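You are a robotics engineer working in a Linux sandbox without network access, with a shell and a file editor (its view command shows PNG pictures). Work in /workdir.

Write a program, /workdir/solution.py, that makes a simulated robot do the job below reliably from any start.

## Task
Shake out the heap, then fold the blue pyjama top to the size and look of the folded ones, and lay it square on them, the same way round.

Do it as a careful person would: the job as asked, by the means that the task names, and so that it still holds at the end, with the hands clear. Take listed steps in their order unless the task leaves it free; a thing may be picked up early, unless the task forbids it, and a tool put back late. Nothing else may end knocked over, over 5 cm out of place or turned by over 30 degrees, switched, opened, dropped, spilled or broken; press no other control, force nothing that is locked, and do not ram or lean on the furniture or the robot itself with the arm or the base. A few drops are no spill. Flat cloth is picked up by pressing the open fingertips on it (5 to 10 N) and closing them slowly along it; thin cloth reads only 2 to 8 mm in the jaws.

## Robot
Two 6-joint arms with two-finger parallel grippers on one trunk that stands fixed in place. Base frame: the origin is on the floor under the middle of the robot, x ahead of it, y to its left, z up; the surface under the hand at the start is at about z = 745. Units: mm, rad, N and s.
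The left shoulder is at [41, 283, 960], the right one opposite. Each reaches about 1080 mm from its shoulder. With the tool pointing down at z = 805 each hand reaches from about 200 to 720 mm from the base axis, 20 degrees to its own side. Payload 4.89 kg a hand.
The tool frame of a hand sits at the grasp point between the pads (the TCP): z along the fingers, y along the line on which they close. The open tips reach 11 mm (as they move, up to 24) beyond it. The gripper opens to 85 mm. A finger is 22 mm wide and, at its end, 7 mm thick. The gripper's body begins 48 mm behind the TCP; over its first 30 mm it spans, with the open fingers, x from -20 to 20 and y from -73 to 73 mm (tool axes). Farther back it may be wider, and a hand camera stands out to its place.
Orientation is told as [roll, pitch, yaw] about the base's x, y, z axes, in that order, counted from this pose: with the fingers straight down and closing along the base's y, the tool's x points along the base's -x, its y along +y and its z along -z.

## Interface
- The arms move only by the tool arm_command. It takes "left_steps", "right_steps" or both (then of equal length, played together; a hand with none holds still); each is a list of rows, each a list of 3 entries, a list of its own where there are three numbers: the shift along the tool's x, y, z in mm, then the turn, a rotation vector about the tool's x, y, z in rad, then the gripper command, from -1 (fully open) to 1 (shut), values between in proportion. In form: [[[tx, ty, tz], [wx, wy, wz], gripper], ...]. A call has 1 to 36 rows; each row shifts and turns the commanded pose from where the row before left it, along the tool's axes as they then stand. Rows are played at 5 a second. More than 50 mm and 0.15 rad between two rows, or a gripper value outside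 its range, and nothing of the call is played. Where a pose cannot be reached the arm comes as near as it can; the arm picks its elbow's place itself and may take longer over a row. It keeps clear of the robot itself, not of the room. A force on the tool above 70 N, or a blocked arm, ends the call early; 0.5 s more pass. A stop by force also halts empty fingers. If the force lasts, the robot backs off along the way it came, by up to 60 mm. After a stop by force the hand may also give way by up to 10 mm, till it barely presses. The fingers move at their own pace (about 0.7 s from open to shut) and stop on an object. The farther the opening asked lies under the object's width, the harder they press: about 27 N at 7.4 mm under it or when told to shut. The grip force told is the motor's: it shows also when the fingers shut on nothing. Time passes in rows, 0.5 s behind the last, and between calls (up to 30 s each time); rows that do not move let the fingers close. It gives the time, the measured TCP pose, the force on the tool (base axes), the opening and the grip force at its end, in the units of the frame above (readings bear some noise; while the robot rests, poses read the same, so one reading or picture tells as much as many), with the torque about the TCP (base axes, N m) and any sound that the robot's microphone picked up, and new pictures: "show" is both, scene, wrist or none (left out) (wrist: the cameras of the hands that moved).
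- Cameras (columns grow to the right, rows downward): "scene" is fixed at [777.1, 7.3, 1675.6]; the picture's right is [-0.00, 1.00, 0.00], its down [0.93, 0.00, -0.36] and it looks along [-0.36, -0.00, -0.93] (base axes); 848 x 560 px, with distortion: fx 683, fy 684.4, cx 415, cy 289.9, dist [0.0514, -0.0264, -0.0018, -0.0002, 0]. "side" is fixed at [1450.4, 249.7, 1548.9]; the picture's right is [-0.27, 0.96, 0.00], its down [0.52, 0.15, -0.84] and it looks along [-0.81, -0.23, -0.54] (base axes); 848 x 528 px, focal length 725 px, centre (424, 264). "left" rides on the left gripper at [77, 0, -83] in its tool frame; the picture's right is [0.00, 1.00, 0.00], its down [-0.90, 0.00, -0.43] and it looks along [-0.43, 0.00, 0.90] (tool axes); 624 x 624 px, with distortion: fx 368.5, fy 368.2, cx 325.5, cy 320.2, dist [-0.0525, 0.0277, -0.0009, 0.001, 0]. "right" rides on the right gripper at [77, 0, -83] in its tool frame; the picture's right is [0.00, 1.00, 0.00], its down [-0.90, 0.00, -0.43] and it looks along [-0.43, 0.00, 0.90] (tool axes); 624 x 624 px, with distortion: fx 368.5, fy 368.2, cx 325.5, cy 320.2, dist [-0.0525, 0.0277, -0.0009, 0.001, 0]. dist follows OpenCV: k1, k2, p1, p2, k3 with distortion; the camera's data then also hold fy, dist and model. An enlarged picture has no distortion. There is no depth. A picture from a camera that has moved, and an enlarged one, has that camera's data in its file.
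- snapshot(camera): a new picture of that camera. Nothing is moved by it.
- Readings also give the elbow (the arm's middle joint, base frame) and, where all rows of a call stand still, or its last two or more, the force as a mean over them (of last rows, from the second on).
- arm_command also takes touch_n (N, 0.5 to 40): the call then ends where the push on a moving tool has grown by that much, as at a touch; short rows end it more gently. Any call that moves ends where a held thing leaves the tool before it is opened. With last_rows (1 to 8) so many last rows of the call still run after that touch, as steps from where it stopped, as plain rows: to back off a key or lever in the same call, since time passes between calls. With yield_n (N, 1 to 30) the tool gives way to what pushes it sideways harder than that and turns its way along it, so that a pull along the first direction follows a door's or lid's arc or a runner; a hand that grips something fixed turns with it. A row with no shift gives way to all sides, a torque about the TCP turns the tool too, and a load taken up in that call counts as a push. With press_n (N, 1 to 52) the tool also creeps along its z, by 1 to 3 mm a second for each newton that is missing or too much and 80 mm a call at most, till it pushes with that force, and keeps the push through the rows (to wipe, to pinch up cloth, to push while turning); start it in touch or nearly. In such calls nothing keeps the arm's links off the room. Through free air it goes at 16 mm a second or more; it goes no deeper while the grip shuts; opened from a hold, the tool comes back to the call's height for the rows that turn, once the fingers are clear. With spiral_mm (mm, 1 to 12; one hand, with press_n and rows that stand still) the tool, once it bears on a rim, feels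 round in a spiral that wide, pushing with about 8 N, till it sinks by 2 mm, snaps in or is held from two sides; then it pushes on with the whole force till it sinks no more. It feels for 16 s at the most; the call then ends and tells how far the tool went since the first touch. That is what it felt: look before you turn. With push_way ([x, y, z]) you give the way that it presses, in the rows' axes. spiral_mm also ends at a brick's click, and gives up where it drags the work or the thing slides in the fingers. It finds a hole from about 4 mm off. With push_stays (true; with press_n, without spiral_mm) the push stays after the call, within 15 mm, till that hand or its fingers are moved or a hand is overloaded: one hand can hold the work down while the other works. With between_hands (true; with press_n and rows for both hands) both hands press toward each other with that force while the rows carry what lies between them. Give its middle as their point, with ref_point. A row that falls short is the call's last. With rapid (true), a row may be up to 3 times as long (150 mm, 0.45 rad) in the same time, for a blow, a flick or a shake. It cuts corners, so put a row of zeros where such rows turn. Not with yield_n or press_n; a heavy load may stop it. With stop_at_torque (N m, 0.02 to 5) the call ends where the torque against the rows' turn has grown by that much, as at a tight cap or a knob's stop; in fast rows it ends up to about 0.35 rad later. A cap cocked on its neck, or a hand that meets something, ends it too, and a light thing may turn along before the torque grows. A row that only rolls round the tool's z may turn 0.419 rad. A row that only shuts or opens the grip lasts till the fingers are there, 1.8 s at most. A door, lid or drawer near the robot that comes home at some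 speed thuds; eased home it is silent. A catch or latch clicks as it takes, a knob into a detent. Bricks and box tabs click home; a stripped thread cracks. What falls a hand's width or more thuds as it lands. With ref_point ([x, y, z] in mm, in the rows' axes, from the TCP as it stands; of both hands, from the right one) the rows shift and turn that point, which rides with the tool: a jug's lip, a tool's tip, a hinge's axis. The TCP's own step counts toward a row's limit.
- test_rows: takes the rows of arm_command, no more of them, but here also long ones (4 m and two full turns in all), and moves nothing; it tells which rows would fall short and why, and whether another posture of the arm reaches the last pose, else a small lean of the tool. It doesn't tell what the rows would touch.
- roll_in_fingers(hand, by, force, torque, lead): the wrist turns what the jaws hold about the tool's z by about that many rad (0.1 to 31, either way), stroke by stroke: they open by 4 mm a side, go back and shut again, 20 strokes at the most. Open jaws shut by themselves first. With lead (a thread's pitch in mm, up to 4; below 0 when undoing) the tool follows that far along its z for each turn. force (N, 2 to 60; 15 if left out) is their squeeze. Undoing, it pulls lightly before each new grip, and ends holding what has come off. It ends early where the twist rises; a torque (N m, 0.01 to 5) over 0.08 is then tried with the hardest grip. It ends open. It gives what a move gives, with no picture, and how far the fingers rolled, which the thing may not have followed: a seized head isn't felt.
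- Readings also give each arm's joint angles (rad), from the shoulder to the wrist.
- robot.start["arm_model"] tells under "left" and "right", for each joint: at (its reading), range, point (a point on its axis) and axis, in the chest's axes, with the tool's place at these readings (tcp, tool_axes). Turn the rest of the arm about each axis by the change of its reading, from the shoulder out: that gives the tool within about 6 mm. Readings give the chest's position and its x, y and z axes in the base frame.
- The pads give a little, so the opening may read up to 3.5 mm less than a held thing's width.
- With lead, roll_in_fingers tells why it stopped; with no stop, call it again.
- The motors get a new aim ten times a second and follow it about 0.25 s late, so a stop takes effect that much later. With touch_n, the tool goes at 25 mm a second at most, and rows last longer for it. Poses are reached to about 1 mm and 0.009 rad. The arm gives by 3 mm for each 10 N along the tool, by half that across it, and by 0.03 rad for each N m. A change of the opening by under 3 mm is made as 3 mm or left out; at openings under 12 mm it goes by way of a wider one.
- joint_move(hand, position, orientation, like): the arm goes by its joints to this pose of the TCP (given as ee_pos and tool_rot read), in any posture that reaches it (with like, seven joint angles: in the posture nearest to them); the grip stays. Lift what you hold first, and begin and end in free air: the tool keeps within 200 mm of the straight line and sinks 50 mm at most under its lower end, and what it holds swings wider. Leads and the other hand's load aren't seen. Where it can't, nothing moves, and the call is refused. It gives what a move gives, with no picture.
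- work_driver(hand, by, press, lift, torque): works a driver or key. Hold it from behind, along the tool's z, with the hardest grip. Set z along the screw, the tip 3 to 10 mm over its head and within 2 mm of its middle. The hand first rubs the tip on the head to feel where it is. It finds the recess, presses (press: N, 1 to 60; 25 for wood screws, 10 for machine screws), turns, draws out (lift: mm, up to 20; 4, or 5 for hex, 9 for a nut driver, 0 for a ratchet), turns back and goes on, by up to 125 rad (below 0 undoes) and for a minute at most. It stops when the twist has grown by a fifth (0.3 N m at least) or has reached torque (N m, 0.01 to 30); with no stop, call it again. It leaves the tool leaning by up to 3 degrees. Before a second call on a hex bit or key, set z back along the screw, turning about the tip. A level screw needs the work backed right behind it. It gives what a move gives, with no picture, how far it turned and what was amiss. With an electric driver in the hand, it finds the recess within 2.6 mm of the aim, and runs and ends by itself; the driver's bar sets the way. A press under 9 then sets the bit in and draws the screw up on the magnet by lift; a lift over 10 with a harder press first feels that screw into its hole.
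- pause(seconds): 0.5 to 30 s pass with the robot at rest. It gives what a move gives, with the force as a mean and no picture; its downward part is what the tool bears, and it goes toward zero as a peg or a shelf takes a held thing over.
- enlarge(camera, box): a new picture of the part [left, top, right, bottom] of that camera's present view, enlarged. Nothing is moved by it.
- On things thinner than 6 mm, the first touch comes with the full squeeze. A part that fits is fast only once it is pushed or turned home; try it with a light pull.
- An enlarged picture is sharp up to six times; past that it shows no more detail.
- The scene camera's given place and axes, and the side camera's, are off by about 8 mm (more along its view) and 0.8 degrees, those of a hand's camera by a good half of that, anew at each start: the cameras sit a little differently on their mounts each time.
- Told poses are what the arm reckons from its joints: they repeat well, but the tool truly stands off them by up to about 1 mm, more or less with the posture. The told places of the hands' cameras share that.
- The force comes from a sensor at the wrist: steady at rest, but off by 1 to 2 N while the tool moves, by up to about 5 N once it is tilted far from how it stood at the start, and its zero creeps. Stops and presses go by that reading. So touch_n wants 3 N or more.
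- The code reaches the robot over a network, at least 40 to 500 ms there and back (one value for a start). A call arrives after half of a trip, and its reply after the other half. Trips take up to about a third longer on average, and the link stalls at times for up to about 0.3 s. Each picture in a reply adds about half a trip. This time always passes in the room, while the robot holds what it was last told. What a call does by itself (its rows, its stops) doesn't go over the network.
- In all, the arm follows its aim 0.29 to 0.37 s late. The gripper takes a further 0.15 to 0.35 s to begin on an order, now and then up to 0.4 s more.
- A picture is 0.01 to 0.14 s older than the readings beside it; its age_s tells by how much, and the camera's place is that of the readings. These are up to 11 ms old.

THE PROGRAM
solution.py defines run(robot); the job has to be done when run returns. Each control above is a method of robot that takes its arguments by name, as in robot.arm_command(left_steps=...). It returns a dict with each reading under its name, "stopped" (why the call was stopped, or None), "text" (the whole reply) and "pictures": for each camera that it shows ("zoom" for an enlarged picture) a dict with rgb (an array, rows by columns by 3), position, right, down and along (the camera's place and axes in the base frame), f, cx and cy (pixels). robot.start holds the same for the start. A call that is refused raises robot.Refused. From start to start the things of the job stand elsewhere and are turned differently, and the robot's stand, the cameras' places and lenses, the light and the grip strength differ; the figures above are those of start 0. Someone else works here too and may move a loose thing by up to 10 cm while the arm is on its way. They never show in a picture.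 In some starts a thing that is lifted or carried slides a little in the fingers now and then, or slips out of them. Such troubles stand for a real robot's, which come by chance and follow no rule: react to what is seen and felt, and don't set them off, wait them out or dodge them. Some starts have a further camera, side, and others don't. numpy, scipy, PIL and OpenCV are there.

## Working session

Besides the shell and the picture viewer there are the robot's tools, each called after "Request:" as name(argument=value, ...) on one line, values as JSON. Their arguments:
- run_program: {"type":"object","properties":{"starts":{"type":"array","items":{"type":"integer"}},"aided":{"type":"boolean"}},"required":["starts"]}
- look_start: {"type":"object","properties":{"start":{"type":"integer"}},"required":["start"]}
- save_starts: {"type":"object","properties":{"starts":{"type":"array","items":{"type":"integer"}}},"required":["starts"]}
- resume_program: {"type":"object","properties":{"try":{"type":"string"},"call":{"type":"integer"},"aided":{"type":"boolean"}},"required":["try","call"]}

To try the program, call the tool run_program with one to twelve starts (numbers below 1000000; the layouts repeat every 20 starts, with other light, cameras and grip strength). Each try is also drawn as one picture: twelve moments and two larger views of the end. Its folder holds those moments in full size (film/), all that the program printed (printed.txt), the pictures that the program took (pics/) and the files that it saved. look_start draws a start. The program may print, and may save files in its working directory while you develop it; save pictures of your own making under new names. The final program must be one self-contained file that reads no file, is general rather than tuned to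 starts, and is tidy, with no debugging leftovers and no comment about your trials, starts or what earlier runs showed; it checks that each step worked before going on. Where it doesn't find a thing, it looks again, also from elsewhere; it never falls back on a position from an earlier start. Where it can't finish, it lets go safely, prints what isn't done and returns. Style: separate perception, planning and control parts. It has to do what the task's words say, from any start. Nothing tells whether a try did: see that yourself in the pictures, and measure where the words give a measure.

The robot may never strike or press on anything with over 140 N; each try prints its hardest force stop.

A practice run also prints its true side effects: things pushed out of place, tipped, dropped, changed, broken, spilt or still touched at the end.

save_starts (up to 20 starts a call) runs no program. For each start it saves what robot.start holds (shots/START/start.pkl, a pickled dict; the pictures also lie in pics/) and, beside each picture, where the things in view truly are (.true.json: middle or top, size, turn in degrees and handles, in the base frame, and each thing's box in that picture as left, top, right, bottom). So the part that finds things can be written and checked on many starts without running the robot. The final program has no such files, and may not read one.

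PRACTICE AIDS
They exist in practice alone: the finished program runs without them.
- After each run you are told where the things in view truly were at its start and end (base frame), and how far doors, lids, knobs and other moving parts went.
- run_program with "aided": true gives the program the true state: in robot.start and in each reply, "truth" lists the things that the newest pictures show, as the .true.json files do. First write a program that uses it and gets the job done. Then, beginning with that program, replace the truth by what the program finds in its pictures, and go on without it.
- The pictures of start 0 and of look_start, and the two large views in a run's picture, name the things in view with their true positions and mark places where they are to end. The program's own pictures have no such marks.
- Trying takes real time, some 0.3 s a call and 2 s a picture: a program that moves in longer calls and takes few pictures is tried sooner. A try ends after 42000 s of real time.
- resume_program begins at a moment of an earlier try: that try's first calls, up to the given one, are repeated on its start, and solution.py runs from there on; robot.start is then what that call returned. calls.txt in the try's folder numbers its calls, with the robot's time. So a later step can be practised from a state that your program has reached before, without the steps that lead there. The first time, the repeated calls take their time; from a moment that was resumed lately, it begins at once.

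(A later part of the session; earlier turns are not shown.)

```bash
cd /workdir; cat src/40_plan.py src/50_control.py
```

```text
# ---------------------------------------------------------------------------
# Planning: how to take the garment
# ---------------------------------------------------------------------------

HOVER_Z = TABLE_Z + 60
PILE_GAP = 38.0             # kept between the pile and the middle of a pinch
PARKED = {hand: Aim(np.array([520.0, SIDE[hand] * 380.0, TABLE_Z + 400]), 0.0) for hand in HANDS}
CAMERA_MOUNT = np.array([77.0, 0.0, -83.0])


@dataclass
class Grasp:
    """A place to pinch, the best line to close along and how far that line may be turned."""
    point: np.ndarray
    closing: float
    play: float = 0.0
    height: float = TABLE_Z + 5


@dataclass
class Hold:
    """Cloth held by one hand, or by both as if at the ends of a bar."""
    centre: np.ndarray
    bar: float                  # azimuth from the right hand to the left one
    span: float
    yaws: dict                  # of the holding hands' tools, counted from the bar

    @classmethod
    def of(cls, aims, hands=HANDS):
        points = np.array([aims[hand].point[:2] for hand in HANDS if hand in hands])
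        across = points[0] - points[-1]
        bar = 90 + wrap(float(azimuth(across)) - 90) if len(points) == 2 else 90.0
        neutral = {hand: neutral_yaw(hand, aims[hand].point) for hand in hands}
        yaws = {hand: neutral[hand] + wrap(aims[hand].yaw - neutral[hand]) - bar for hand in hands}
        return cls(points.mean(0), bar, float(length(across)), yaws)

    def at(self, centre, z, bar=None, lean=(0.0, 0.0)):
        bar = self.bar if bar is None else bar
        aims = {}
        for hand, yaw in self.yaws.items():
            point = at_height(centre + SIDE[hand] * self.span / 2 * heading(bar), z)
            neutral = neutral_yaw(hand, point)
            aims[hand] = Aim(point, np.clip(bar + yaw, neutral - 148, neutral + 148), np.array(lean, float))
        return aims


def bar_of(grasps):
    """The azimuth from the right hand's grasp to the left hand's."""
    return 90 + wrap(azimuth(grasps["left"].point - grasps["right"].point) - 90) if len(grasps) == 2 else 90.0


def neutral_yaw(hand, point):
    """The tool's yaw at a place when the last joint is in the middle of its range."""
    offset = point[:2] - ARM_BASE[hand][:2]
    return float(azimuth(offset) + SIDE[hand] * np.degrees(np.arcsin(WRIST_OFFSET / max(length(offset), 200))))


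def pinch_strain(hand, xy, closing):
    """How far a pinch lies beyond what the hand does with ease."""
    offset = xy - ARM_BASE[hand][:2]
    strain = np.maximum(length(offset) - 880, 0) / (0.3 + np.sin(np.radians(azimuth(offset) - closing)) ** 2)
    return strain + (strain / 10) ** 2


def approach(grasps, yaws):
    """Waypoints that bring open fingertips above the cloth, and then down to it."""
    return [{hand: Aim(at_height(grasp.point, max(grasp.height + rise, floor)), yaws[hand], level_tips=rise < 100)
             for hand, grasp in grasps.items()} for rise, floor in ((100, TABLE_Z + 140), (30, HOVER_Z), (5, TABLE_Z))]


def grasp_yaws(grasps, turn, pile):
    """Ways to set the tools for these grasps that leave room for a turn afterwards, the easiest first."""
    choices = []
    for hand, grasp in grasps.items():
        found = []
        for offset in np.arange(-(grasp.play // 15), grasp.play // 15 + 1) * 15.0:
            for yaw in grasp.closing + offset + np.array([-90.0, 90.0]):
                leans = np.arange(-40, 41, 4.0)[:, None] * heading(yaw)
                rotation = tool_rotation(yaw, leans)
                posture = Posture(hand, at_height(grasp.point, grasp.height + 5) - TIP * rotation[..., 2], rotation)
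                cost = length(leans) + 0.06 * np.abs(posture.roll) + np.maximum(np.abs(posture.roll - turn) - 135, 0)
                cost = np.where(posture.workable(pile), cost, np.inf).min()
                if len(grasps) == 2:
                    across = grasps[OTHER[hand]].point - grasp.point
                    camera_inside = max(0.0, -np.cos(np.radians(yaw - azimuth(across))))
                    cost += np.clip(260 - length(across), 0, 140) / 8 * camera_inside
                if np.isfinite(cost):
                    found.append((cost + 18 * (offset / max(grasp.play, 15)) ** 2, yaw))
        choices.append(sorted(found)[:6])
    ranked = sorted(product(*choices), key=lambda choice: sum(cost for cost, _ in choice))
    return [{hand: yaw for hand, (_, yaw) in zip(grasps, choice)} for choice in ranked]


def clear_of(pile, grasps):
    return all(pile.distance(grasp.point) > PILE_GAP for grasp in grasps.values())


def corner_grasps(garment, shoulders, pile, shunned):
    """Grasps that open the garment further, the most promising first: (grasps, whether they take the hem).

    Shunned is a list of places, each with the price of taking hold there.
    If the shoulders show, corners that are level with each other are preferred.
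    """
    def worth(hand, corner):
        price = sum(price for place, price in shunned if length(place - corner.point) < 60)
        strain = min(pinch_strain(hand, corner.point, corner.outward + turn) for turn in (-45, 0, 45))
        return 300 * corner.sharpness + 0.3 * min(corner.stitched, 30) - price - 0.4 * strain

    options = []
    for left, right in permutations(garment.corners, 2):
        span, bar = length(left.point - right.point), azimuth(left.point - right.point)
        askew = abs(wrap(bar - 90))
        if span > 110 and askew < 105:
            straightness, stitched = garment.edge_between(left, right)
            stitched = min(stitched, span)
            long_enough = np.clip(max(span - 190, stitched - 120) / 50, 0, 1)
            straight = np.clip((straightness - 0.82) / 0.1, 0, 1) * long_enough
            level = shoulders is not None and span > 200 and abs(wrap(bar - shoulders.frame.axis - 90, 180)) < 25
            score = (0.5 * min(span, 330) + straight * (30 + 0.6 * stitched) + 90 * level - 0.8 * max(askew - 55, 0)
                     + worth("left", left) + worth("right", right))
            options.append((score, {"left": left, "right": right}, straight > 0.5 and stitched > max(0.5 * span, 130)))
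    options += [(worth(hand, corner) - 60, {hand: corner}, False) for hand in HANDS for corner in garment.corners]
    ranked = [({hand: Grasp(corner.point, corner.outward, 45) for hand, corner in corners.items()}, hem)
              for _, corners, hem in sorted(options, key=lambda option: -option[0])]
    ranked += [({hand: Grasp(garment.centre, 0.0, 90)}, False) for hand in HANDS]
    return [(grasps, hem) for grasps, hem in ranked if clear_of(pile, grasps)]


def shoulder_grasps(frame, along, across, height=TABLE_Z + 5):
    """Grasps on both sides of the collar, each for the hand that it suits, the better way round first."""
    flank = 1 if heading(frame.axis + 90)[1] > 0 else -1
    ways = (flank, -flank) if abs(heading(frame.axis + 90)[1]) < 0.3 else (flank,)
    return [{hand: Grasp(frame.point(along, way * SIDE[hand] * across), frame.axis - 15 * way * SIDE[hand], 30, height)
             for hand in HANDS} for way in ways]


def viewpoints(target, radius, pile, least_slant=0, turns=(0,)):
    """Aims from which both hand cameras take in a circle on the table, the steepest view first."""
    distance = np.clip(radius / np.tan(np.radians(21)), 470, 700)
    for turn, slant in product(turns, np.radians(np.arange(least_slant, 45, 5))):
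        aims = {}
        for hand in HANDS:
            camera = np.array([target[0] - distance * np.sin(slant), 0.7 * target[1] + SIDE[hand] * 125,
                               TABLE_Z + distance * np.cos(slant)])
            sight, yaw = at_height(target, TABLE_Z) - camera, SIDE[hand] * turn
            lean = heading(azimuth(sight)) * np.degrees(np.arctan2(length(sight[:2]), -sight[2])) - 7.3 * heading(yaw)
            aims[hand] = Aim(camera + tool_rotation(yaw, lean) @ (TIP * UP - CAMERA_MOUNT), yaw, lean, rigid=True)
        if all(Posture(hand, *pose_of(aim)).workable(pile) for hand, aim in aims.items()):
            yield [aims]


# ---------------------------------------------------------------------------
# Planning: how to lay the garment
# ---------------------------------------------------------------------------

SHOULDER_PINCH = (4.0, 115.0)               # in the shoulders' frame; close to the edge, so that the collar can't flop over
HEM_DROP, SHOULDER_DROP = 385.0, 364.0      # how far the top hangs below hands that hold it there
ABOVE_SHOULDERS = 44.0      # what the collar adds to the length of cloth that is held by the shoulders
FOLD_LOSS = 15.0            # cloth taken up by the rounding of a fold
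FOLD_CREEP = 6.0            # how far a fold that hangs free works its way outward
CARRY_REACH = 1045.0
# Back over a fold: how far ahead of its end and how high, as shares of the top layer's length, and the tools' lean.
BOTTOM_RETURN = ((0.68, 0.82, 0), (0.34, 0.55, 0), (0.10, 0.40, 0), (0.0, 0.28, 0), (0.0, 0.11, 0))
# The side is first laid well beyond its fold, so that the thick lower end lies flat before it is doubled.
SIDE_RETURN = ((1.38, 0.91, 0), (1.56, 0.65, 0), (1.29, 0.94, 0),
               (0.67, 0.72, 10), (0.32, 0.37, 30), (0.085, 0.17, 40), (0.0, 0.125, 40))


def placements(bars):
    """A grid of places before the robot, each with every one of the bar directions."""
    x, y, bar = (grid.ravel() for grid in np.meshgrid(np.arange(520, 1061, 20.0), np.arange(-420, 421, 20.0), bars))
    return np.stack([x, y], -1), bar


def crowding(origin, way, outline, table, pile):
    """How far an outline, set at each origin and turned to its way, runs into the pile or off the table."""
    points = origin[:, None] + outline[:, :1] * heading(way)[:, None] + outline[:, 1:] * heading(way + 90)[:, None]
    return np.maximum(30 - pile.distance(points).min(1), 0) + np.maximum(15 + table.distance(points).max(1), 0)


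def best_places(cost, origin, way, outline, table, pile, count=24):
    """Indices of cheap places that differ from each other, with a price on crowding the pile or the table's edge."""
    ranking = np.flatnonzero(np.isfinite(cost))
    for part in (outline[::11], outline):
        total = cost[ranking] + 6 * crowding(origin[ranking], way[ranking], part, table, pile)
        ranking = ranking[np.argsort(total)[:1500]]
    chosen = []
    for i in ranking:
        if len(chosen) < count and all(way[i] != way[j] or length(origin[i] - origin[j]) > 55 for j in chosen):
            chosen.append(i)
    return chosen


def rectangle(near, far, width):
    along, across = np.linspace(near, far, 9), np.linspace(-width / 2, width / 2, 13)
    return np.array([(a, b) for a in along for b in across[[0, -1]]] + [(a, b) for a in along[[0, -1]] for b in across])


def free_travel(hold, origin, bar, way):
    """How far the bar can go from the origin along the way before a hand runs out of reach."""
    travel = np.inf
    for hand in hold.yaws:
        offset = origin + SIDE[hand] * hold.span / 2 * heading(bar) - ARM_BASE[hand][:2]
        ahead = (offset * heading(way)).sum(-1)
        spare = np.sqrt(np.maximum(ahead ** 2 + CARRY_REACH ** 2 - length(offset) ** 2, 0)) - ahead
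        travel = np.minimum(travel, np.where(length(offset - 50 * heading(way)) < CARRY_REACH, spare, -1000))
    return travel


def hanging_place(table, pile):
    """A free place above the table that both hands reach with ease."""
    origin, way = placements([0.0])
    return origin[np.argmin(length(origin - [800, 0]) + 3 * crowding(origin, way, rectangle(-90, 90, 240), table, pile))]


def lifting_path(hold, place, rise):
    return [hold.at(hold.centre + 0.2 * (place - hold.centre), TABLE_Z + 130),
            hold.at(place, TABLE_Z + rise, np.clip(hold.bar, 50, 130))]


def spreading_paths(hold, drop, low_span, table, pile):
    """Paths that lay hanging cloth out so that its low end can be pinched next, the best first."""
    origin, bar = placements(np.arange(25, 156, 10.0))
    origin, bar, way = np.tile(origin, (2, 1)), np.tile(bar, 2), np.r_[bar - 90, bar + 90]
    travel = np.minimum(free_travel(hold, origin, bar, way), drop)
    cost = 1.5 * (drop - travel) + 0.15 * np.abs(bar - hold.bar) + 2.0 * np.maximum(np.abs(bar - 90) - 55, 0)
    for hand in HANDS:
        cost += pinch_strain(hand, origin + 45 * heading(way) + SIDE[hand] * low_span / 2 * heading(bar), way)
    cost[travel < 0.6 * drop] = np.inf
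    outline = np.r_[rectangle(0, 70, low_span + 50), rectangle(70, 170, SLEEVE_SPAN - 40),
                    rectangle(170, drop, max(hold.span + 30, BODY_WIDTH))]
    for i in best_places(cost, origin, way, outline, table, pile):
        profile = [(-60, drop + 30), (15, drop - 30), (travel[i], max(drop - travel[i], 26)), (travel[i], 24)]
        yield [hold.at(origin[i] + ahead * heading(way[i]), TABLE_Z + rise, bar[i]) for ahead, rise in profile]


def doubling_path(hold, end, bar, surface, drop, top_length, way_back):
    """Lay hanging cloth down along the end frame's axis, then bring the hands back over it to that frame."""
    landing = 2 * top_length - drop + FOLD_LOSS
    profile = [(landing - 25, drop + 25, 0), (landing + 35, drop - 15, 0),
               (top_length + 15, drop - top_length + landing + 10, 0)]
    profile += [(ahead * top_length, rise * top_length, lean) for ahead, rise, lean in way_back]
    return [hold.at(end.point(ahead, 0.0), surface + rise, bar, lean * heading(end.axis)) for ahead, rise, lean in profile]


def brushing_path(aims, way):
    """A level sweep of the fingertips from where they are, and then up."""
    return [{hand: Aim(aim.point + at_height(ahead * heading(way), rise), aim.yaw) for hand, aim in aims.items()}
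            for ahead, rise in ((5, -2), (52, -2), (58, 25), (50, 90))]


def pile_flank(pile):
    """The side of the garment, +1 for the wearer's left, by which it is carried to the pile."""
    return 1 if heading(pile.axis)[1] > 0 else -1


def bottom_fold_places(facing, folded_length, table, pile):
    """Where to lay the top front up with its bottom folded under, the best place first.

    Facing is +1 if the left hand has the wearer's left shoulder, and -1 if it has the other.
    Each frame's origin lies midway between the hands as they let go.
    """
    top_length, flank = folded_length - ABOVE_SHOULDERS, pile_flank(pile)
    hold = Hold(np.zeros(2), 90.0, SHOULDER_SPAN, dict.fromkeys(HANDS))
    origin, slant = placements(np.arange(20, 66, 5.0))
    way = flank * (90 - facing * (90 - slant))
    bar = way + 90 * facing
    cost = 0.8 * np.abs(slant - 45) + 5 * np.maximum(top_length + 15 - free_travel(hold, origin, bar, way), 0)
    for hand in HANDS:
        along = top_length - 20 if SIDE[hand] == flank else 40
        cost += pinch_strain(hand, origin + along * heading(way) + flank * 90 * heading(way + 90), way + 90)
        cost += 0.1 * pinch_strain(hand, origin + SIDE[hand] * hold.span / 2 * heading(bar), way)
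    outline = np.r_[rectangle(-ABOVE_SHOULDERS, top_length, BODY_WIDTH), rectangle(0, 150, SLEEVE_SPAN - 40)]
    hem = 2 * top_length - SHOULDER_DROP + FOLD_LOSS
    for i in best_places(cost, origin, way, outline, table, pile):
        yield HalfFold(Frame(origin[i], way[i]), -ABOVE_SHOULDERS, hem, top_length)


def bottom_fold_path(hold, top, facing, lifting_place):
    """Lift the top by its shoulders and let it double itself onto the table."""
    hold = replace(hold, span=hold.span + 3)
    bar = 90 + wrap(top.frame.axis + 90 * facing - 90)
    return (lifting_path(hold, lifting_place, SHOULDER_DROP + 40)
            + doubling_path(hold, top.frame, bar, TABLE_Z, SHOULDER_DROP, top.fold, BOTTOM_RETURN))


def side_grasps(top, half_width, pile):
    """Pairs of pinches through all layers, on the line that is to become one side of the folded top, the best first."""
    flank = pile_flank(pile)
    far = top.fold_at(flank * half_width) - 30
    for near in np.clip(top.hem + 30, top.collar + 76, far - 110) - np.array([0.0, 12.0, 24.0]):
        grasps = {hand: Grasp(top.frame.point(far if SIDE[hand] == flank else near, flank * half_width),
                              top.frame.axis + 90, height=TABLE_Z + 12) for hand in HANDS}
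        if clear_of(pile, grasps):
            yield grasps


def stacking_path(hold, top, half_width, pile):
    """Lift a half folded top by its side and let it double itself onto the pile."""
    hold, flank = replace(hold, span=hold.span + 2), pile_flank(pile)
    along = top.frame.local(hold.centre)[0] - (top.collar + top.fold) / 2 - FOLD_CREEP
    end = Frame(pile.point(along, flank * (half_width - 8)), pile.axis - 90 * flank)
    bar = pile.axis + 90 - 90 * flank
    path = doubling_path(hold, end, bar, pile.top + 6, BODY_WIDTH / 2 + half_width - 14, 2 * half_width - 4, SIDE_RETURN)
    lifted = hold.centre - flank * 50 * heading(top.frame.axis + 90)
    before = Hold.of(path[0]).centre - 70 * heading(end.axis)
    return [hold.at(lifted, TABLE_Z + 130), hold.at(lifted, pile.top + 335), hold.at(before, pile.top + 335, bar)] + path


def patting_path(hand, pile):
    """Down onto the corner of the top on the pile where its two folds cross, and up again."""
    spot = pile.point(pile.length / 2 - 22, -pile_flank(pile) * (pile.width / 2 - 40))
    neutral = neutral_yaw(hand, spot)
    yaw = neutral + wrap(pile.axis - neutral, 180)
    return [{hand: Aim(at_height(spot, pile.top + rise), yaw, level_tips=True)} for rise in (110, 65, 10, 100)]


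# ---------------------------------------------------------------------------
# Control: the hands
# ---------------------------------------------------------------------------

FULL_OPENING, PINCH_OPENING, RELEASE_OPENING = 85.0, 38.0, 30.0
PINCH_FORCE = 7.0
HOLDING_WIDTH = 1.2         # the jaws read less than this when they are empty
CLOSING_RAMP = (28.0, 19.0, 10.0, 0.0, 0.0, 0.0, 0.0)
FREE_ROWS, CLOTH_ROWS = 36, 16      # the most rows in a call; with cloth the grip is checked more often


def in_parts(items, most):
    """The items in as few even parts as can be."""
    bounds = np.linspace(0, len(items), -(-len(items) // most) + 1).round().astype(int)
    return [items[start:end] for start, end in zip(bounds, bounds[1:])]


class Hands:
    """Moves the arms and keeps the newest readings."""

    def __init__(self, robot):
        self.robot = robot
        self.reading = robot.start
        self.pile = None
        self.opening = dict.fromkeys(HANDS, PINCH_OPENING)

    def force(self, hand):
        return np.array(self.reading[hand + "_ft_force"], float)

    def pose(self, hand):
        rotation = Rotation.from_euler("xyz", self.reading[hand + "_tool_rot"]).as_matrix() @ FINGERS_DOWN
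        return np.array(self.reading[hand + "_ee_pos"], float), rotation

    def aims(self):
        return {hand: aim_of(*self.pose(hand)) for hand in HANDS}

    def holding(self):
        return [hand for hand in HANDS if self.opening[hand] == 0 and self.reading[hand + "_grip_width"] > HOLDING_WIDTH]

    def hold(self):
        return Hold.of(self.aims(), self.holding())

    def plan(self, waypoints, start=None):
        return plan_route(start or self.aims(), waypoints, self.pile)

    def first_route(self, paths, trouble):
        for path in paths:
            route = self.plan(path)
            if route:
                return route
        raise Setback(trouble)

    def row(self, hand, shift=(0, 0, 0), turn=(0, 0, 0), opening=None):
        opening = self.opening[hand] if opening is None else opening
        return [list(map(float, shift)), list(map(float, turn)), float(1 - 2 * opening / FULL_OPENING)]

    def rows(self, hand, poses):
        return [self.row(hand, axes.T @ (next_tcp - tcp), Rotation.from_matrix(axes.T @ next_axes).as_rotvec())
                for (tcp, axes), (next_tcp, next_axes) in zip([self.pose(hand)] + poses, poses)]

    def command(self, rows, **options):
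        held = self.holding()
        try:
            self.reading = self.robot.arm_command(**{hand + "_steps": steps for hand, steps in rows.items()}, **options)
        except self.robot.Refused as refusal:
            self.reading = self.robot.pause(seconds=0.5)
            raise Setback("a move was refused: %s" % refusal) from refusal
        if self.holding() != held and "press_n" not in options:
            raise Setback("the cloth slipped from the fingers")
        if self.reading["stopped"] and "touch_n" not in options:
            raise Setback("a move ended early: %s" % self.reading["stopped"])

    def play(self, poses, hands, **options):
        rows = {hand: self.rows(hand, [pair[hand] for pair in poses]) for hand in hands}
        if any(length(shift) > 50 or length(turn) > 0.15 for steps in rows.values() for shift, turn, _ in steps):
            options["rapid"] = True
        self.command(rows, **options)

    def follow(self, route, shift=ROW_SHIFT, rest=0):
        hands = [hand for hand in HANDS if route[-1][hand] is not route[0][hand]]
        poses = sample_route(route, shift)
        poses += poses[-1:] * rest
        for part in in_parts(poses, CLOTH_ROWS if self.holding() else FREE_ROWS):
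            self.play(part, hands)
        for hand in hands:
            if length(self.pose(hand)[0] - poses[-1][hand][0]) > 15:
                raise Setback("the %s arm fell short of its goal" % hand)

    def move(self, waypoints, **options):
        self.follow(self.first_route([waypoints], "no clear way for the arms"), **options)

    def travel(self, paths):
        """Take the empty hands along the first path that works, by way of the sides if need be."""
        paths = list(paths)
        detours = [[], [PARKED]] + [[{hand: PARKED[hand]} for hand in order] for order in permutations(HANDS)]
        self.follow(self.first_route((way + path for way in detours for path in paths), "no clear way for the arms"), rest=1)

    def feel(self, route, hands, force):
        """Follow a short route slowly, until a hand meets a force."""
        for part in in_parts(sample_route(route, 5.0), CLOTH_ROWS):
            self.play(part, hands, touch_n=force)
            if self.reading["stopped"]:
                return

    def pinch(self, route, hands):
        """Sink along the route, press the open fingertips on the cloth and close them slowly along it."""
        unloaded = {hand: self.force(hand)[2] for hand in hands}
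        self.feel(route, hands, 4.0)
        down = np.mean([self.pose(hand)[1].T @ -UP for hand in hands], axis=0)
        press = {"press_n": PINCH_FORCE + float(np.clip(np.mean(list(unloaded.values())), -3, 3)),
                 "push_way": (down / length(down)).tolist()}
        for _ in range(5):
            self.command({hand: [self.row(hand)] * 3 for hand in hands}, **press)
            if all(self.force(hand)[2] - unloaded[hand] > 0.55 * PINCH_FORCE for hand in hands):
                break
        self.opening.update(dict.fromkeys(hands, 0.0))
        # The tips rock by a millimetre as they close, as a row that stands still would wait for the full squeeze.
        self.command({hand: [self.row(hand, ((-1) ** i, 0, 0), opening=opening) for i, opening in enumerate(CLOSING_RAMP)]
                      for hand in hands}, **press)

    def pull_taut(self, limit):
        """Draw the hands apart until the cloth between them is straight; returns the hold with a little slack."""
        hold = self.hold()
        route = self.plan([replace(hold, span=limit).at(hold.centre, self.aims()["left"].point[2])])
        if route and limit > hold.span + 5:
            self.feel(route, HANDS, 3.0)
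        hold = self.hold()
        return replace(hold, span=hold.span - 14)

    def shake(self, hold, strokes):
        """Jerk the hanging cloth up and down."""
        hands = self.holding()
        z = self.aims()[hands[0]].point[2]
        route = self.first_route(([hold.at(hold.centre, z + rise)] for rise in (110, 70)), "no room to shake the cloth")
        high = {hand: pose_of(route[-1][hand]) for hand in hands}
        low = {hand: (tcp - (route[-1][hand].point[2] - z) * UP, axes) for hand, (tcp, axes) in high.items()}
        self.play([high, high, low, low] * strokes, hands)

    def open(self, hands):
        self.opening.update(dict.fromkeys(hands, RELEASE_OPENING))
        self.command({hand: [self.row(hand)] for hand in hands})

    def let_go(self, hands=HANDS):
        """Open the fingers, draw them back off the cloth and lift them."""
        self.open(hands)
        self.command({hand: [self.row(hand, (0, 0, -22))] * 2 + [self.row(hand, self.pose(hand)[1].T @ UP * 30)] * 2
                      for hand in hands})

    def brush_off(self, way):
        """Let go with a sweep that turns a rolled edge back flat."""
        route = self.plan(brushing_path(self.aims(), way))
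        if route is None:
            return self.let_go()
        for aim in (station[hand] for station in route[1:] for hand in HANDS):
            dip = RELEASE_OPENING / 3 * np.sin(np.radians(max(aim.lean @ heading(way), 0)))     # of the trailing finger
            aim.point = aim.point + dip * UP
        self.open(HANDS)
        self.follow(route, shift=20)

    def pat(self):
        """Lightly press down the thickest corner of what lies on the pile."""
        for hand in sorted(HANDS, key=lambda hand: SIDE[hand] * pile_flank(self.pile)):
            *above, down, away = patting_path(hand, self.pile)
            route = self.plan([{OTHER[hand]: PARKED[OTHER[hand]]}] + above)
            descent = route and self.plan([down], route[-1])
            if descent:
                self.follow(route, rest=1)
                self.feel(descent, [hand], PINCH_FORCE)
                return self.move([away], shift=25)

    def reach_for(self, grasps, turn=0.0, onward=None):
        """A route down to the grasps that allows a turn and the onward path after it, or None."""
        aside = [{hand: PARKED[hand]} for hand in HANDS if hand not in grasps]
        for yaws in grasp_yaws(grasps, turn, self.pile)[:12]:
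            *above, down = approach(grasps, yaws)
            route = self.plan(aside + above)
            descent = route and self.plan([down], route[-1])
            if descent and (onward is None or self.plan(onward(Hold.of(descent[-1], grasps)), descent[-1])):
                return route, descent
        return None

    def take(self, grasps, routes):
        """Pinch the cloth; returns the hands that came up empty."""
        self.opening.update(dict.fromkeys(grasps, PINCH_OPENING))
        self.follow(routes[0], rest=1)
        self.pinch(routes[1], list(grasps))
        return [hand for hand in grasps if hand not in self.holding()]
```

```bash
cd /workdir; cat src/60_eyes.py src/70_job.py
```

```text
# ---------------------------------------------------------------------------
# Control: the hand cameras
# ---------------------------------------------------------------------------

SURVEY_SPOTS = np.array([(540, 0), (860, 0), (700, -330), (700, 330), (420, 0)], float)
WIDE_VIEW = 260.0
STACK_Z = TABLE_Z + 40       # a first guess at the pile's height
FREE_RIM = 0.93


class Eyes:
    """Looks with the hand cameras, and keeps track of the table and the pile."""

    def __init__(self, hands):
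        self.hands = hands
        self.table = None
        self.cameras = HANDS
        self.offsets = np.zeros((2, 2))     # of the two cameras from their told places

    @property
    def pile(self):
        return self.hands.pile

    def view(self, target, radius, slant=0, turns=(0,)):
        self.hands.travel(viewpoints(target, radius, self.pile, slant, turns))
        pictures = [self.hands.robot.snapshot(camera=hand)["pictures"][hand] for hand in self.cameras]
        return list(map(shifted, pictures, self.offsets))

    def close_ups(self, pictures, points, z):
        points = np.concatenate([at_height(points, height) for height in (TABLE_Z, z + 30)])
        pictures = [self.hands.robot.enlarge(camera=hand, box=box_round(picture, points))["pictures"]["zoom"]
                    for hand, picture in zip(self.cameras, pictures)]
        return list(map(shifted, pictures, self.offsets))

    def view_pile(self, pile):
        return self.close_ups(self.view(pile.origin, 190), pile.corners(50), pile.top)

    def survey(self):
        """Find the table and the pile on it; returns where the heap was seen."""
        pictures = []
        for spots in np.split(SURVEY_SPOTS, [2, 3, 4]):
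            self.cameras, self.offsets = HANDS, np.zeros((2, 2))
            pictures += [picture for spot in spots for picture in self.view(spot, WIDE_VIEW)]
            self.cameras = usable_cameras(pictures)
            self.table = find_table(pictures)
            for moon in sight_moons(pictures, STACK_Z) if self.table else []:
                self.hands.pile = self.pile_under(moon)
                if self.pile:
                    sighting = sight_garment(pictures, self.table, self.pile)
                    return sighting[0].mean(0) if sighting else spots[-1]
        raise Setback("the folded tops are nowhere to be seen")

    def pile_under(self, moon):
        """The pile that bears this moon, with its height, or None. The moon also tells the cameras' offsets."""
        views = [self.view(moon, 190, 22), self.view(moon, 190, 0, (90, 60, 0)), self.view(moon, 190, -10)]
        fix = triangulate_moon(views, moon, STACK_Z)
        if fix is None:
            return None
        place, offsets = fix
        self.offsets = self.offsets + offsets
        found = measure_pile(list(map(shifted, views[-1], offsets)), place[:2], float(place[2]))
        return found[0] if found and found[1] > 0.6 else None

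    def check_pile(self):
        """Measure the pile anew; while other cloth covers it, it stays as it was seen last."""
        known = self.pile
        found = measure_pile(self.view_pile(known), known.origin, known.top)
        if not found or found[1] < FREE_RIM:
            for moon in sight_moons(self.view(known.origin, WIDE_VIEW), known.top):
                if length(moon - known.origin) < 170:
                    again = measure_pile(self.view(moon, 210), moon, known.top)
                    found = again if again and (not found or again[1] > found[1]) else found
        if found:
            pile, free = found
            if free >= FREE_RIM or max(abs(pile.length - known.length), abs(pile.width - known.width)) < 10:
                self.hands.pile = pile

    def find_garment(self, place, radius, z=CLOTH_Z):
        """The loose top, looked for at a place and then all over the table; None if it isn't there."""
        for spot in [place, *SURVEY_SPOTS]:
            pictures = self.view(spot, radius)
            sighting = sight_garment(pictures, self.table, self.pile)
            for _ in range(2):
                if sighting and not sighting[1]:
                    pictures = self.view((sighting[0].min(0) + sighting[0].max(0)) / 2, WIDE_VIEW + 20)
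                    sighting = sight_garment(pictures, self.table, self.pile)
            if sighting:
                points = sighting[0]
                return Garment(self.close_ups(pictures, points, z), (points.min(0) + points.max(0)) / 2, z, self.pile)
            radius = WIDE_VIEW
        return None

    def see_stack(self):
        """What lies on the pile, seen together with it."""
        return Garment(self.view_pile(self.pile), self.pile.origin, self.pile.top + 28)


# ---------------------------------------------------------------------------
# The job
# ---------------------------------------------------------------------------

MOST_ROUNDS, MOST_STACKINGS = 28, 4
TIME_LIMIT, TIME_TO_REFOLD = 1000.0, 260.0
SMOOTH_ENOUGH = 0.021


def stack_fault(stack, top, pile):
    """What is wrong with the folded top on the pile, or None. Top is what it was like before the last fold."""
    front = stack.front
    if front is None or front.neckline < 0.78:
        return "its collar and front don't lie smooth on top"
    ends = pile.local(front.frame.point(np.array([top.collar, top.fold]), 0.0))
    if np.abs(ends - [(-pile.length / 2 - 3, 0), (pile.length / 2 + 3, 0)]).max() > 19:
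        return "it doesn't lie square on the pile"
    with_collar = replace(pile, origin=pile.point(-3.0, 0.0), length=pile.length + 6)
    if with_collar.distance(front.outline).max() > 18:
        return "it sticks out over the pile"
    return None


class Job:
    def __init__(self, robot):
        self.hands = Hands(robot)
        self.eyes = Eyes(self.hands)
        self.place, self.radius = None, 180.0       # where the top is expected, and how far it may spread
        self.spreadings = self.smoothings = self.stackings = 0
        self.most_open = self.length_trim = 0.0
        self.on_pile = False
        self.last_held, self.repeats, self.missed = [], 0, []
        self.undone = "the heap isn't shaken out, and the top is neither folded nor laid on the pile"

    def work(self):
        for _ in range(MOST_ROUNDS):
            try:
                self.advance()
            except Setback as trouble:
                print("Looking again, as", trouble)
                self.set_down()
            time_left = TIME_LIMIT - self.hands.reading["time_s"] - TIME_TO_REFOLD * self.on_pile
            if self.undone is None or self.stackings == MOST_STACKINGS or time_left < 0:
                return

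    def advance(self):
        """Look at how things lie, and do the next step that this allows."""
        if self.hands.pile is None:
            self.place = self.eyes.survey()
        if self.on_pile:
            return self.take_off_pile()
        self.eyes.check_pile()
        garment = self.eyes.find_garment(self.place, self.radius)
        if garment is None:
            self.on_pile = True
            raise Setback("the top doesn't lie loose on the table")
        self.place, self.most_open = garment.centre, max(self.most_open, garment.openness)
        shoulders = garment.shoulders() if self.spreadings else None
        for grasps in self.shoulder_options(shoulders):
            if self.most_open < OPEN_ENOUGH - 0.02 * max(self.spreadings - 3, 0):
                if self.take(grasps):
                    return self.spread(SHOULDER_DROP + 20, BODY_WIDTH - 30, None)
            elif self.fold_bottom(grasps, shoulders):
                return self.stack(self.check_fold(shoulders.face_up))
        shunned = [(place, 35.0 * (1 + self.repeats)) for place in self.last_held] + [(place, 90.0) for place in self.missed]
        for grasps, hem in corner_grasps(garment, shoulders, self.hands.pile, shunned)[:30]:
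            if self.take(grasps):
                return self.spread(HEM_DROP, SHOULDER_SPAN, 320.0) if hem else self.spread(None, BODY_WIDTH - 30, 460.0)
        raise Setback("the arms can't get at the cloth")

    def take(self, grasps, turn=None, onward=None):
        """Pinch the cloth; False if the arms can't get at these grasps or can't go on from there."""
        routes = self.hands.reach_for(grasps, 90 - bar_of(grasps) if turn is None else turn, onward)
        if routes is None:
            return False
        empty = self.hands.take(grasps, routes)
        if empty:
            self.missed += [grasps[hand].point for hand in empty]
            raise Setback("a pinch came up empty")
        again = all(any(length(grasp.point - place) < 60 for place in self.last_held) for grasp in grasps.values())
        self.repeats = self.repeats + 1 if again else 0
        return True

    def shoulder_options(self, shoulders):
        for grasps in shoulder_grasps(shoulders.frame, *SHOULDER_PINCH) if shoulders else []:
            misses = sum(length(grasp.point - place) < 15 for grasp in grasps.values() for place in self.missed)
            if clear_of(self.hands.pile, grasps) and misses < 2:
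                yield grasps

    def take_off_pile(self):
        """Lift the top off the pile again, by its collar if that shows, and lay it out."""
        pile = self.hands.pile
        self.on_pile = False
        front = self.eyes.see_stack().front
        options = shoulder_grasps(front.frame, 32.0, 62.0, pile.top + 12) if front else []
        options += [{hand: Grasp(pile.origin, pile.axis, 90, pile.top + 12)} for hand in HANDS]
        if not any(self.take(grasps) for grasps in options):
            raise Setback("the arms can't get at the cloth on the pile")
        self.undone = "the top is neither folded nor laid on the pile"
        self.spread(HEM_DROP, BODY_WIDTH - 30, None)

    def spread(self, drop, low_span, widest):
        """Lift what the hands hold, stretch it up to the widest span, shake it and lay it out flat."""
        hands, table, pile = self.hands, self.eyes.table, self.hands.pile
        hold = hands.hold()
        hands.move(lifting_path(hold, hanging_place(table, pile), (drop or 370) + 25))
        hold = hands.pull_taut(widest) if widest and len(hold.yaws) == 2 else hands.hold()
        hands.shake(hold, 1 if drop else 2)
        self.lay_out(hold, drop or np.clip(0.8 * FLAT_AREA / max(hold.span, 1), 320, 410), low_span)
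        self.spreadings += 1

    def lay_out(self, hold, drop, low_span):
        paths = spreading_paths(hold, drop, low_span, self.eyes.table, self.hands.pile)
        route = self.hands.first_route(paths, "there is no room to lay the cloth out")
        self.hands.follow(route, shift=42)
        ends = [Hold.of(station, hold.yaws).centre for station in route if station[next(iter(hold.yaws))].point[2] > TABLE_Z + drop - 40]
        self.release((ends[-1] + self.hands.hold().centre) / 2, WIDE_VIEW)

    def release(self, place, radius, brushing=None):
        holding, aims = self.hands.holding(), self.hands.aims()
        self.place, self.radius = place, radius
        self.last_held, self.missed = [aims[hand].point[:2] for hand in holding], []
        if brushing is None:
            self.hands.let_go(holding)
        else:
            self.hands.brush_off(brushing)

    def folded_size(self):
        """The length that the top is to get, and how far from its middle the sides are folded."""
        return self.hands.pile.length + 7, self.hands.pile.width / 2 - 2.5

    def can_stack(self, top):
        """Whether the arms could go on from a half folded top, even if it came to lie a little off."""
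        pile, half_width = self.hands.pile, self.folded_size()[1]
        for error in (-15.0, 15.0):
            off = replace(top, frame=Frame(top.frame.point(error, 0.0), top.frame.axis))
            path = partial(stacking_path, top=off, half_width=half_width, pile=pile)
            if not any(self.hands.reach_for(grasps, wrap(pile.axis - top.frame.axis), path)
                       for grasps in islice(side_grasps(off, half_width, pile), 1)):
                return False
        return True

    def fold_bottom(self, grasps, shoulders):
        """Lift the top by its shoulders and lay it down with its bottom folded under; False if the arms can't."""
        hands, table, pile = self.hands, self.eyes.table, self.hands.pile
        facing = shoulders.facing(bar_of(grasps))
        lifting_place = (self.place + hanging_place(table, pile)) / 2
        places = bottom_fold_places(facing, self.folded_size()[0] + self.length_trim, table, pile)
        for top in islice(filter(self.can_stack, places), 4):
            path = partial(bottom_fold_path, top=top, facing=facing, lifting_place=lifting_place)
            if self.take(grasps, wrap(top.frame.axis + 90 * facing - 90) + 90 - bar_of(grasps), path):
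                self.undone = "the top is neither folded nor laid on the pile"
                waypoints = path(hands.hold())
                hands.move(waypoints[:3], rest=2)
                hands.move(waypoints[3:], shift=32)
                # Shoulders that were pinched from behind roll over to the front.
                self.release(top.frame.point(0.4 * top.fold, 0.0), 210.0, None if shoulders.face_up else top.frame.axis + 180)
                return True
        return False

    def check_fold(self, pinched_in_front):
        """The half folded top, if it is fit to go on with."""
        self.eyes.check_pile()
        garment = self.eyes.find_garment(self.place, self.radius, TABLE_Z + 16)
        if garment is None:
            raise Setback("the top isn't where it was folded")
        self.place, top = garment.centre, measure_half_fold(garment, pinched_in_front)
        if garment.front.wrinkles > SMOOTH_ENOUGH * (1 + 0.5 * self.smoothings):
            self.smoothings += 1
            raise Setback("the front is wrinkled")
        excess = top.fold - top.collar - self.folded_size()[0]
        if abs(excess) > 16:
            self.length_trim = np.clip(self.length_trim - 0.6 * excess, -15, 15)
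            raise Setback("the folded length is off by %d mm" % excess)
        return top

    def stack(self, top):
        """Fold the sides under while laying the top on the pile."""
        hands, pile, half_width = self.hands, self.hands.pile, self.folded_size()[1]
        path = partial(stacking_path, top=top, half_width=half_width, pile=pile)
        if not any(self.take(grasps, wrap(pile.axis - top.frame.axis), path) for grasps in side_grasps(top, half_width, pile)):
            raise Setback("the arms can't get at the folded top's side")
        waypoints = path(hands.hold())
        hands.move(waypoints[:3], shift=38, rest=2)
        hands.move(waypoints[3:], shift=30)
        self.on_pile, self.stackings = True, self.stackings + 1
        self.release(pile.origin, WIDE_VIEW)
        hands.pat()
        fault = stack_fault(self.eyes.see_stack(), top, pile)
        self.undone = fault and "the folded top lies on the pile, but " + fault
        if fault:
            raise Setback(fault)

    def set_down(self):
        """Leave on the table whatever the hands still hold, and get them clear of it."""
        hands = self.hands
        try:
            holding = hands.holding()
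            if any(hands.aims()[hand].point[2] > hands.pile.top + 60 for hand in holding):
                if len(holding) == 1:
                    hands.let_go([OTHER[holding[0]]])
                    hands.travel([[{OTHER[holding[0]]: PARKED[OTHER[holding[0]]]}]])
                self.lay_out(hands.hold(), 410.0, BODY_WIDTH - 30)
        except Setback as trouble:
            print("Letting go here, as", trouble)
        try:
            low = [hand for hand in HANDS if hands.opening[hand] == 0 or hands.aims()[hand].point[2] < HOVER_Z + 40]
            if low:
                hands.let_go(low)
        except Setback as trouble:
            print("The hands aren't clear, as", trouble)


def run(robot):
    job = Job(robot)
    job.work()
    print("Not done: %s." % job.undone if job.undone else "The top lies folded on the pile.")
```

```bash
cd /workdir; cat dev/t23.py; echo ------; cat dev/mk.sh; echo -----; cat dev/aid.py; echo -----; cat dev/e24.py; echo ----; cat dev/t16.py; echo; echo ----; cat dev/pics.py; ls dev
```

```text
"pleat measures on stacks"
import sys,re; sys.path.insert(0,'dev')
from t7 import *
def crease(view,mask,frame,th):
    plain=~grown(~(view.blue&mask),5)
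    fine,coarse=(blur(view.shade*plain,s)/np.maximum(blur(plain,s),1e-3) for s in(1.2,3.))
    along,across=np.moveaxis(frame.local(view.grid),-1,0)
    lines=pieces((coarse-fine>th)&plain&~grown(~mask,12)&(along>85)&(abs(across)<85),12)
    return sum(l for l in (max(cv2.minAreaRect(view.grid[x].astype('f4'))[1]) for x in lines) if l>15)
R=[]
for pat in sys.argv[1:]:
  for n,d in looks(pat+'*/*stack.pkl'):
    g,P=garment_of(d); fr=g.front
    if not fr: print(n,'no front'); continue
    p=[[round(crease(v,m,find_print(v,m) or fr.frame,th)) for v,m in zip(g.views,g.masks)] for th in(.015,.022,.03)]
    R.append((min(p[1])+.1*min(p[0]),n[:3]+n[9:12],p))
for r in sorted(R,key=lambda r:-r[0])[:24]: print(*r[1:])
------
#!/bin/bash
cd /workdir; cat src/*.py dev/aid.py "$1" > solution.py
-----


import os,pickle,time,json
T0=time.time(); LOG=open('log.txt','a'); STATE={'n':0,'truth':None}
def startno(): return int(os.getcwd().split('start')[-1].split('_')[0])
def log(*a): print(*a,file=LOG,flush=True)
def rnd(x): return np.round(x).astype(int).tolist()
def top(truth): return ([t for t in truth or [] if t['name'].startswith('blue')] or [None])[0]
def wrapm(cls,name,after=None,before=None):
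    f=getattr(cls,name)
    def g(s,*a,**k):
        if before: before(s,*a,**k)
        r=f(s,*a,**k)
        if after: after(s,r,*a,**k)
        return r
    setattr(cls,name,g)
_cmd=Hands.command
def _command(s,rows,**o):
    try: _cmd(s,rows,**o)
    finally:
        l=s.reading; log('   t',l['time_s'],round(time.time()-T0),len(next(iter(rows.values()))),*[k for k in o if k!='push_way'],*[f"{h[0]}:{rnd(l[h+'_ee_pos'])} F{l[h+'_ft_force']} w{l[h+'_grip_width']} f{l[h+'_finger_force']}" for h in rows],(l['stopped'] or '')[:90])
Hands.command=_command
def dump(name,**d):
    STATE['n']+=1; name='%02d_%s'%(STATE['n'],name); pickle.dump(dict(d,truth=STATE['truth']),open(name+'.pkl','wb')); return name
class Spy:
    def __init__(s,r): s.r=r; s.Refused=r.Refused; s.start=r.start
    def arm_command(s,**k): return s.r.arm_command(**k)
    def pause(s,**k): return s.r.pause(**k)
    def enlarge(s,**k): return s.r.enlarge(**k)
    def snapshot(s,**k):
        r=s.r.snapshot(**k)
        if r.get('truth'): STATE['truth']=list({t['name']+str(t.get('centre',[0,0,0])[2]>766 and 'yaw' in t):t for t in (STATE['truth'] or [])+r['truth']}.values())
        return r
def _view(s,r,*a): s.last=r; s.all=getattr(s,'all',[])+r
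wrapm(Eyes,'view',_view)
def _zoom(s,r,*a): s.zoom=r
wrapm(Eyes,'close_ups',_zoom)
def box(b): return b and (rnd(b.origin),round(b.axis,1),round(b.length),round(b.width),round(b.top))
wrapm(Eyes,'survey',lambda s,r:log(dump('survey',pictures=s.all),'table',box(s.table),'pile',box(s.pile),'heap',rnd(r),'offsets',s.offsets.round(1).tolist()))
wrapm(Eyes,'check_pile',lambda s,r:log(dump('pile',zoom=s.zoom,pile=vars(s.pile)) if STATE['n']<2 else 'pile',box(s.pile)))
def _garment(s,g,place=None,radius=None,z=None):
    if g is None: return log('no garment')
    t=top(STATE['truth']); sh=g.shoulders(); f=g.front; nk=f and round(f.neckline,2); f=f and f.frame
    log(dump('look' if z is None and place is not None else 'half' if place is not None else 'stack',zoom=s.zoom,centre=g.views[0].corner+340,z=g.views[0].z,pile=vars(s.pile),table=vars(s.table)),'open %.2f'%g.openness,'shoulders',sh and (rnd(sh.frame.origin),round(sh.frame.axis),sh.face_up,round(sh.misfit,1)),'print',f and (rnd(f.origin),round(f.axis)),'neck',nk)
    if t: log('   truth',json.dumps({k:v for k,v in t.items() if k not in('name','box')}))
wrapm(Eyes,'find_garment',_garment); wrapm(Eyes,'see_stack',_garment)
wrapm(Hands,'take',before=lambda s,g,r:log('TAKE',{h:(rnd(x.point),round(x.closing),round(r[1][-1][h].yaw),rnd(r[1][-1][h].lean)) for h,x in g.items()}))
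def _follow(s,route,*a,**k):
    if s.holding(): log('   route',[{h[0]:(rnd(st[h].point),round(st[h].yaw),rnd(st[h].lean)) for h in s.holding()} for st in route[1:]])
wrapm(Hands,'follow',before=_follow)
for n in ('spread','fold_bottom','stack','take_off_pile','set_down'): wrapm(Job,n,before=lambda s,*a,n=n:log('STEP',n,[x for x in a if not isinstance(x,(Shoulders,HalfFold,dict))]))
_mhf=measure_half_fold
def measure_half_fold(*a):
    s=_mhf(*a); log('HALF fold %.0f collar %.0f hem %.0f slope %.2f'%(s.fold,s.collar,s.hem,s.slope),a[1]); return s
_print=print
def print(*a,**k):
    _print(*a,**k)
    if 'file' not in k: log('PRINT',*a)
_run=run
def run(robot):
    try: _run(Spy(robot))
    except StopIteration: log('stopped by plan')
-----
def _mod(W,far,axis,way,js,dz=0,drift=0,lead=0):
    for j,share in js.items():
        span=length(W[j]['left'].point-W[j]['right'].point); shrink=(span-np.sqrt(span**2-(share*dz)**2-(share*lead)**2))/2
        for h,a in W[j].items():
            s=1 if h==far else -1
            a.point=a.point+at_height((share*drift-s*shrink)*heading(axis)-s*share*lead/2*heading(way),s*share*dz/2)
PEEL=((1.38,.91,0),(1.62,.58,0),(1.2,.55,0),(.75,.45,15),(.32,.3,30),(.085,.17,40),(0.,.125,40))
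BASE=SIDE_RETURN
ORDER='ABCDEFGH'
def _stack(s,top):
    global SIDE_RETURN
    hands,pile,hw=s.hands,s.hands.pile,s.folded_size()[1]; flank=pile_flank(pile); far=[h for h in HANDS if SIDE[h]==flank][0]; way=pile.axis-90*flank
    path=partial(stacking_path,top=top,half_width=hw,pile=pile)
    if not any(s.take(g,wrap(pile.axis-top.frame.axis),path) for g in side_grasps(top,hw,pile)): raise Setback('no side')
    hold=hands.hold(); hands.move(path(hold)[:3],shift=38,rest=2); rng=np.random.RandomState(startno()); order=list(rng.permutation(list(ORDER)))+list(rng.permutation(list(ORDER)))[:4]
    try:
      for i,v in enumerate(order):
        SIDE_RETURN=PEEL if v=='E' else BASE; W=path(hold); SIDE_RETURN=BASE
        m=partial(_mod,W,far,pile.axis,way)
        if v=='B': m({3:1,4:1,5:.7,6:.3},dz=40)
        if v=='C': m({8:.5,9:1,10:1,11:.4},dz=35)
        if v=='D': m({3:1,4:1,5:.6,6:.25},drift=-30)
        if v=='G': m({8:.6,9:1,10:1,11:.5},lead=35)
        if not hands.plan(W[3:]): log('SKIP',v); continue
        if v=='H': hands.shake(hands.hold(),2)
        if v=='F': hands.move(W[3:8],shift=30); hands.move(W[8:],shift=85,rest=1)
        else: hands.move(W[3:],shift=30)
        P={c:hands.robot.snapshot(camera=c)['pictures'][c] for c in('scene','left','right')}
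        log(dump('cycle',pictures=P,v=str(v),i=i,pile=vars(pile),offsets=s.eyes.offsets),v)
        if i<len(order)-1:
            W=path(hold); up=Hold.of(W[9]); hands.move([up.at(up.centre-20*heading(way),pile.top+190),up.at(up.centre-10*heading(way),pile.top+320),W[2]],shift=40,rest=2)
    except Setback as t:
        log('TROUBLE',t); raise StopIteration
    s.release(pile.origin,WIDE_VIEW); s.eyes.see_stack(); hands.pat(); log('VERDICT',stack_fault(s.eyes.see_stack(),top,pile)); raise StopIteration
Job.stack=_stack
_adv=Job.advance
def _advance(s):
    if s.hands.reading['time_s']>190: raise StopIteration
    _adv(s)
Job.advance=_advance
----
"half fold over stack, by variant"
import sys; sys.path.insert(0,'dev')
from t7 import *
cols=[]
for k in sys.argv[2:]:
    run=f'{sys.argv[1]}_start{k}'; col=[]
    for kind in('half','stack'):
        L=list(looks(f'{run}/*{kind}.pkl'))
        if not L: col.append(np.zeros((240 if kind=='half' else 320,320,3),'u1')); continue
        n,d=L[-1]; g,P=garment_of(d); v=g.views[1]
        if kind=='half': im,px=turned(v,g.front.frame if g.front else Frame(g.centre-[100,0],0.),-50,250,200,.8)
        else:
            T=pile_for(n); im,px=turned(v,T,-145,145,145,320/290); im=cv2.resize(im,(320,320)); cv2.polylines(im,[np.array([px(c) for c in T.corners()])],True,(0,0,255),1)
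        cv2.putText(im,k,(3,16),0,.6,(0,0,255),2); col.append(im)
    cols.append(np.vstack(col))
sheet(cols,6)

----
import json,glob,cv2,numpy as np
def pics(run):
    out=[]
    for f in sorted(glob.glob(f'/workdir/runs/{run}/pics/*.json')):
        if '.true' in f or '/000_' in f: continue
        d=json.load(open(f)); d={k:(np.array(v,float) if isinstance(v,list) else v) for k,v in d.items()}
        d['file']=f[:-5]+'.png'; d['name']=f.split('/')[-1][:-5]; out.append(d)
    return sorted(out,key=lambda d:int(d['name'].split('_')[0]))
def load(d):
    d['rgb']=cv2.imread(d['file'])[:,:,::-1].copy(); return d
aid.py
cal.py
data.py
dry.py
e1.py
e2.py
e24.py
e3.py
e4.py
e5.py
e6.py
expo.py
fake.py
geo.py
lib.py
mk.sh
mont.py
none.py
p1.py
p2.py
p3.py
p4.py
p5.py
pics.py
r1.py
r1_lib.py
r2.py
rfake.py
s9.py
slow.py
stereo.py
sub.py
t1.py
t10.py
t11.py
t12.py
t13.py
t14.py
t15.py
t16.py
t17.py
t18.py
t19.py
t2.py
t20.py
t21.py
t22.py
t23.py
t3.py
t4.py
t5.py
t6.py
t7.py
t8.py
t9.py
view.py
```

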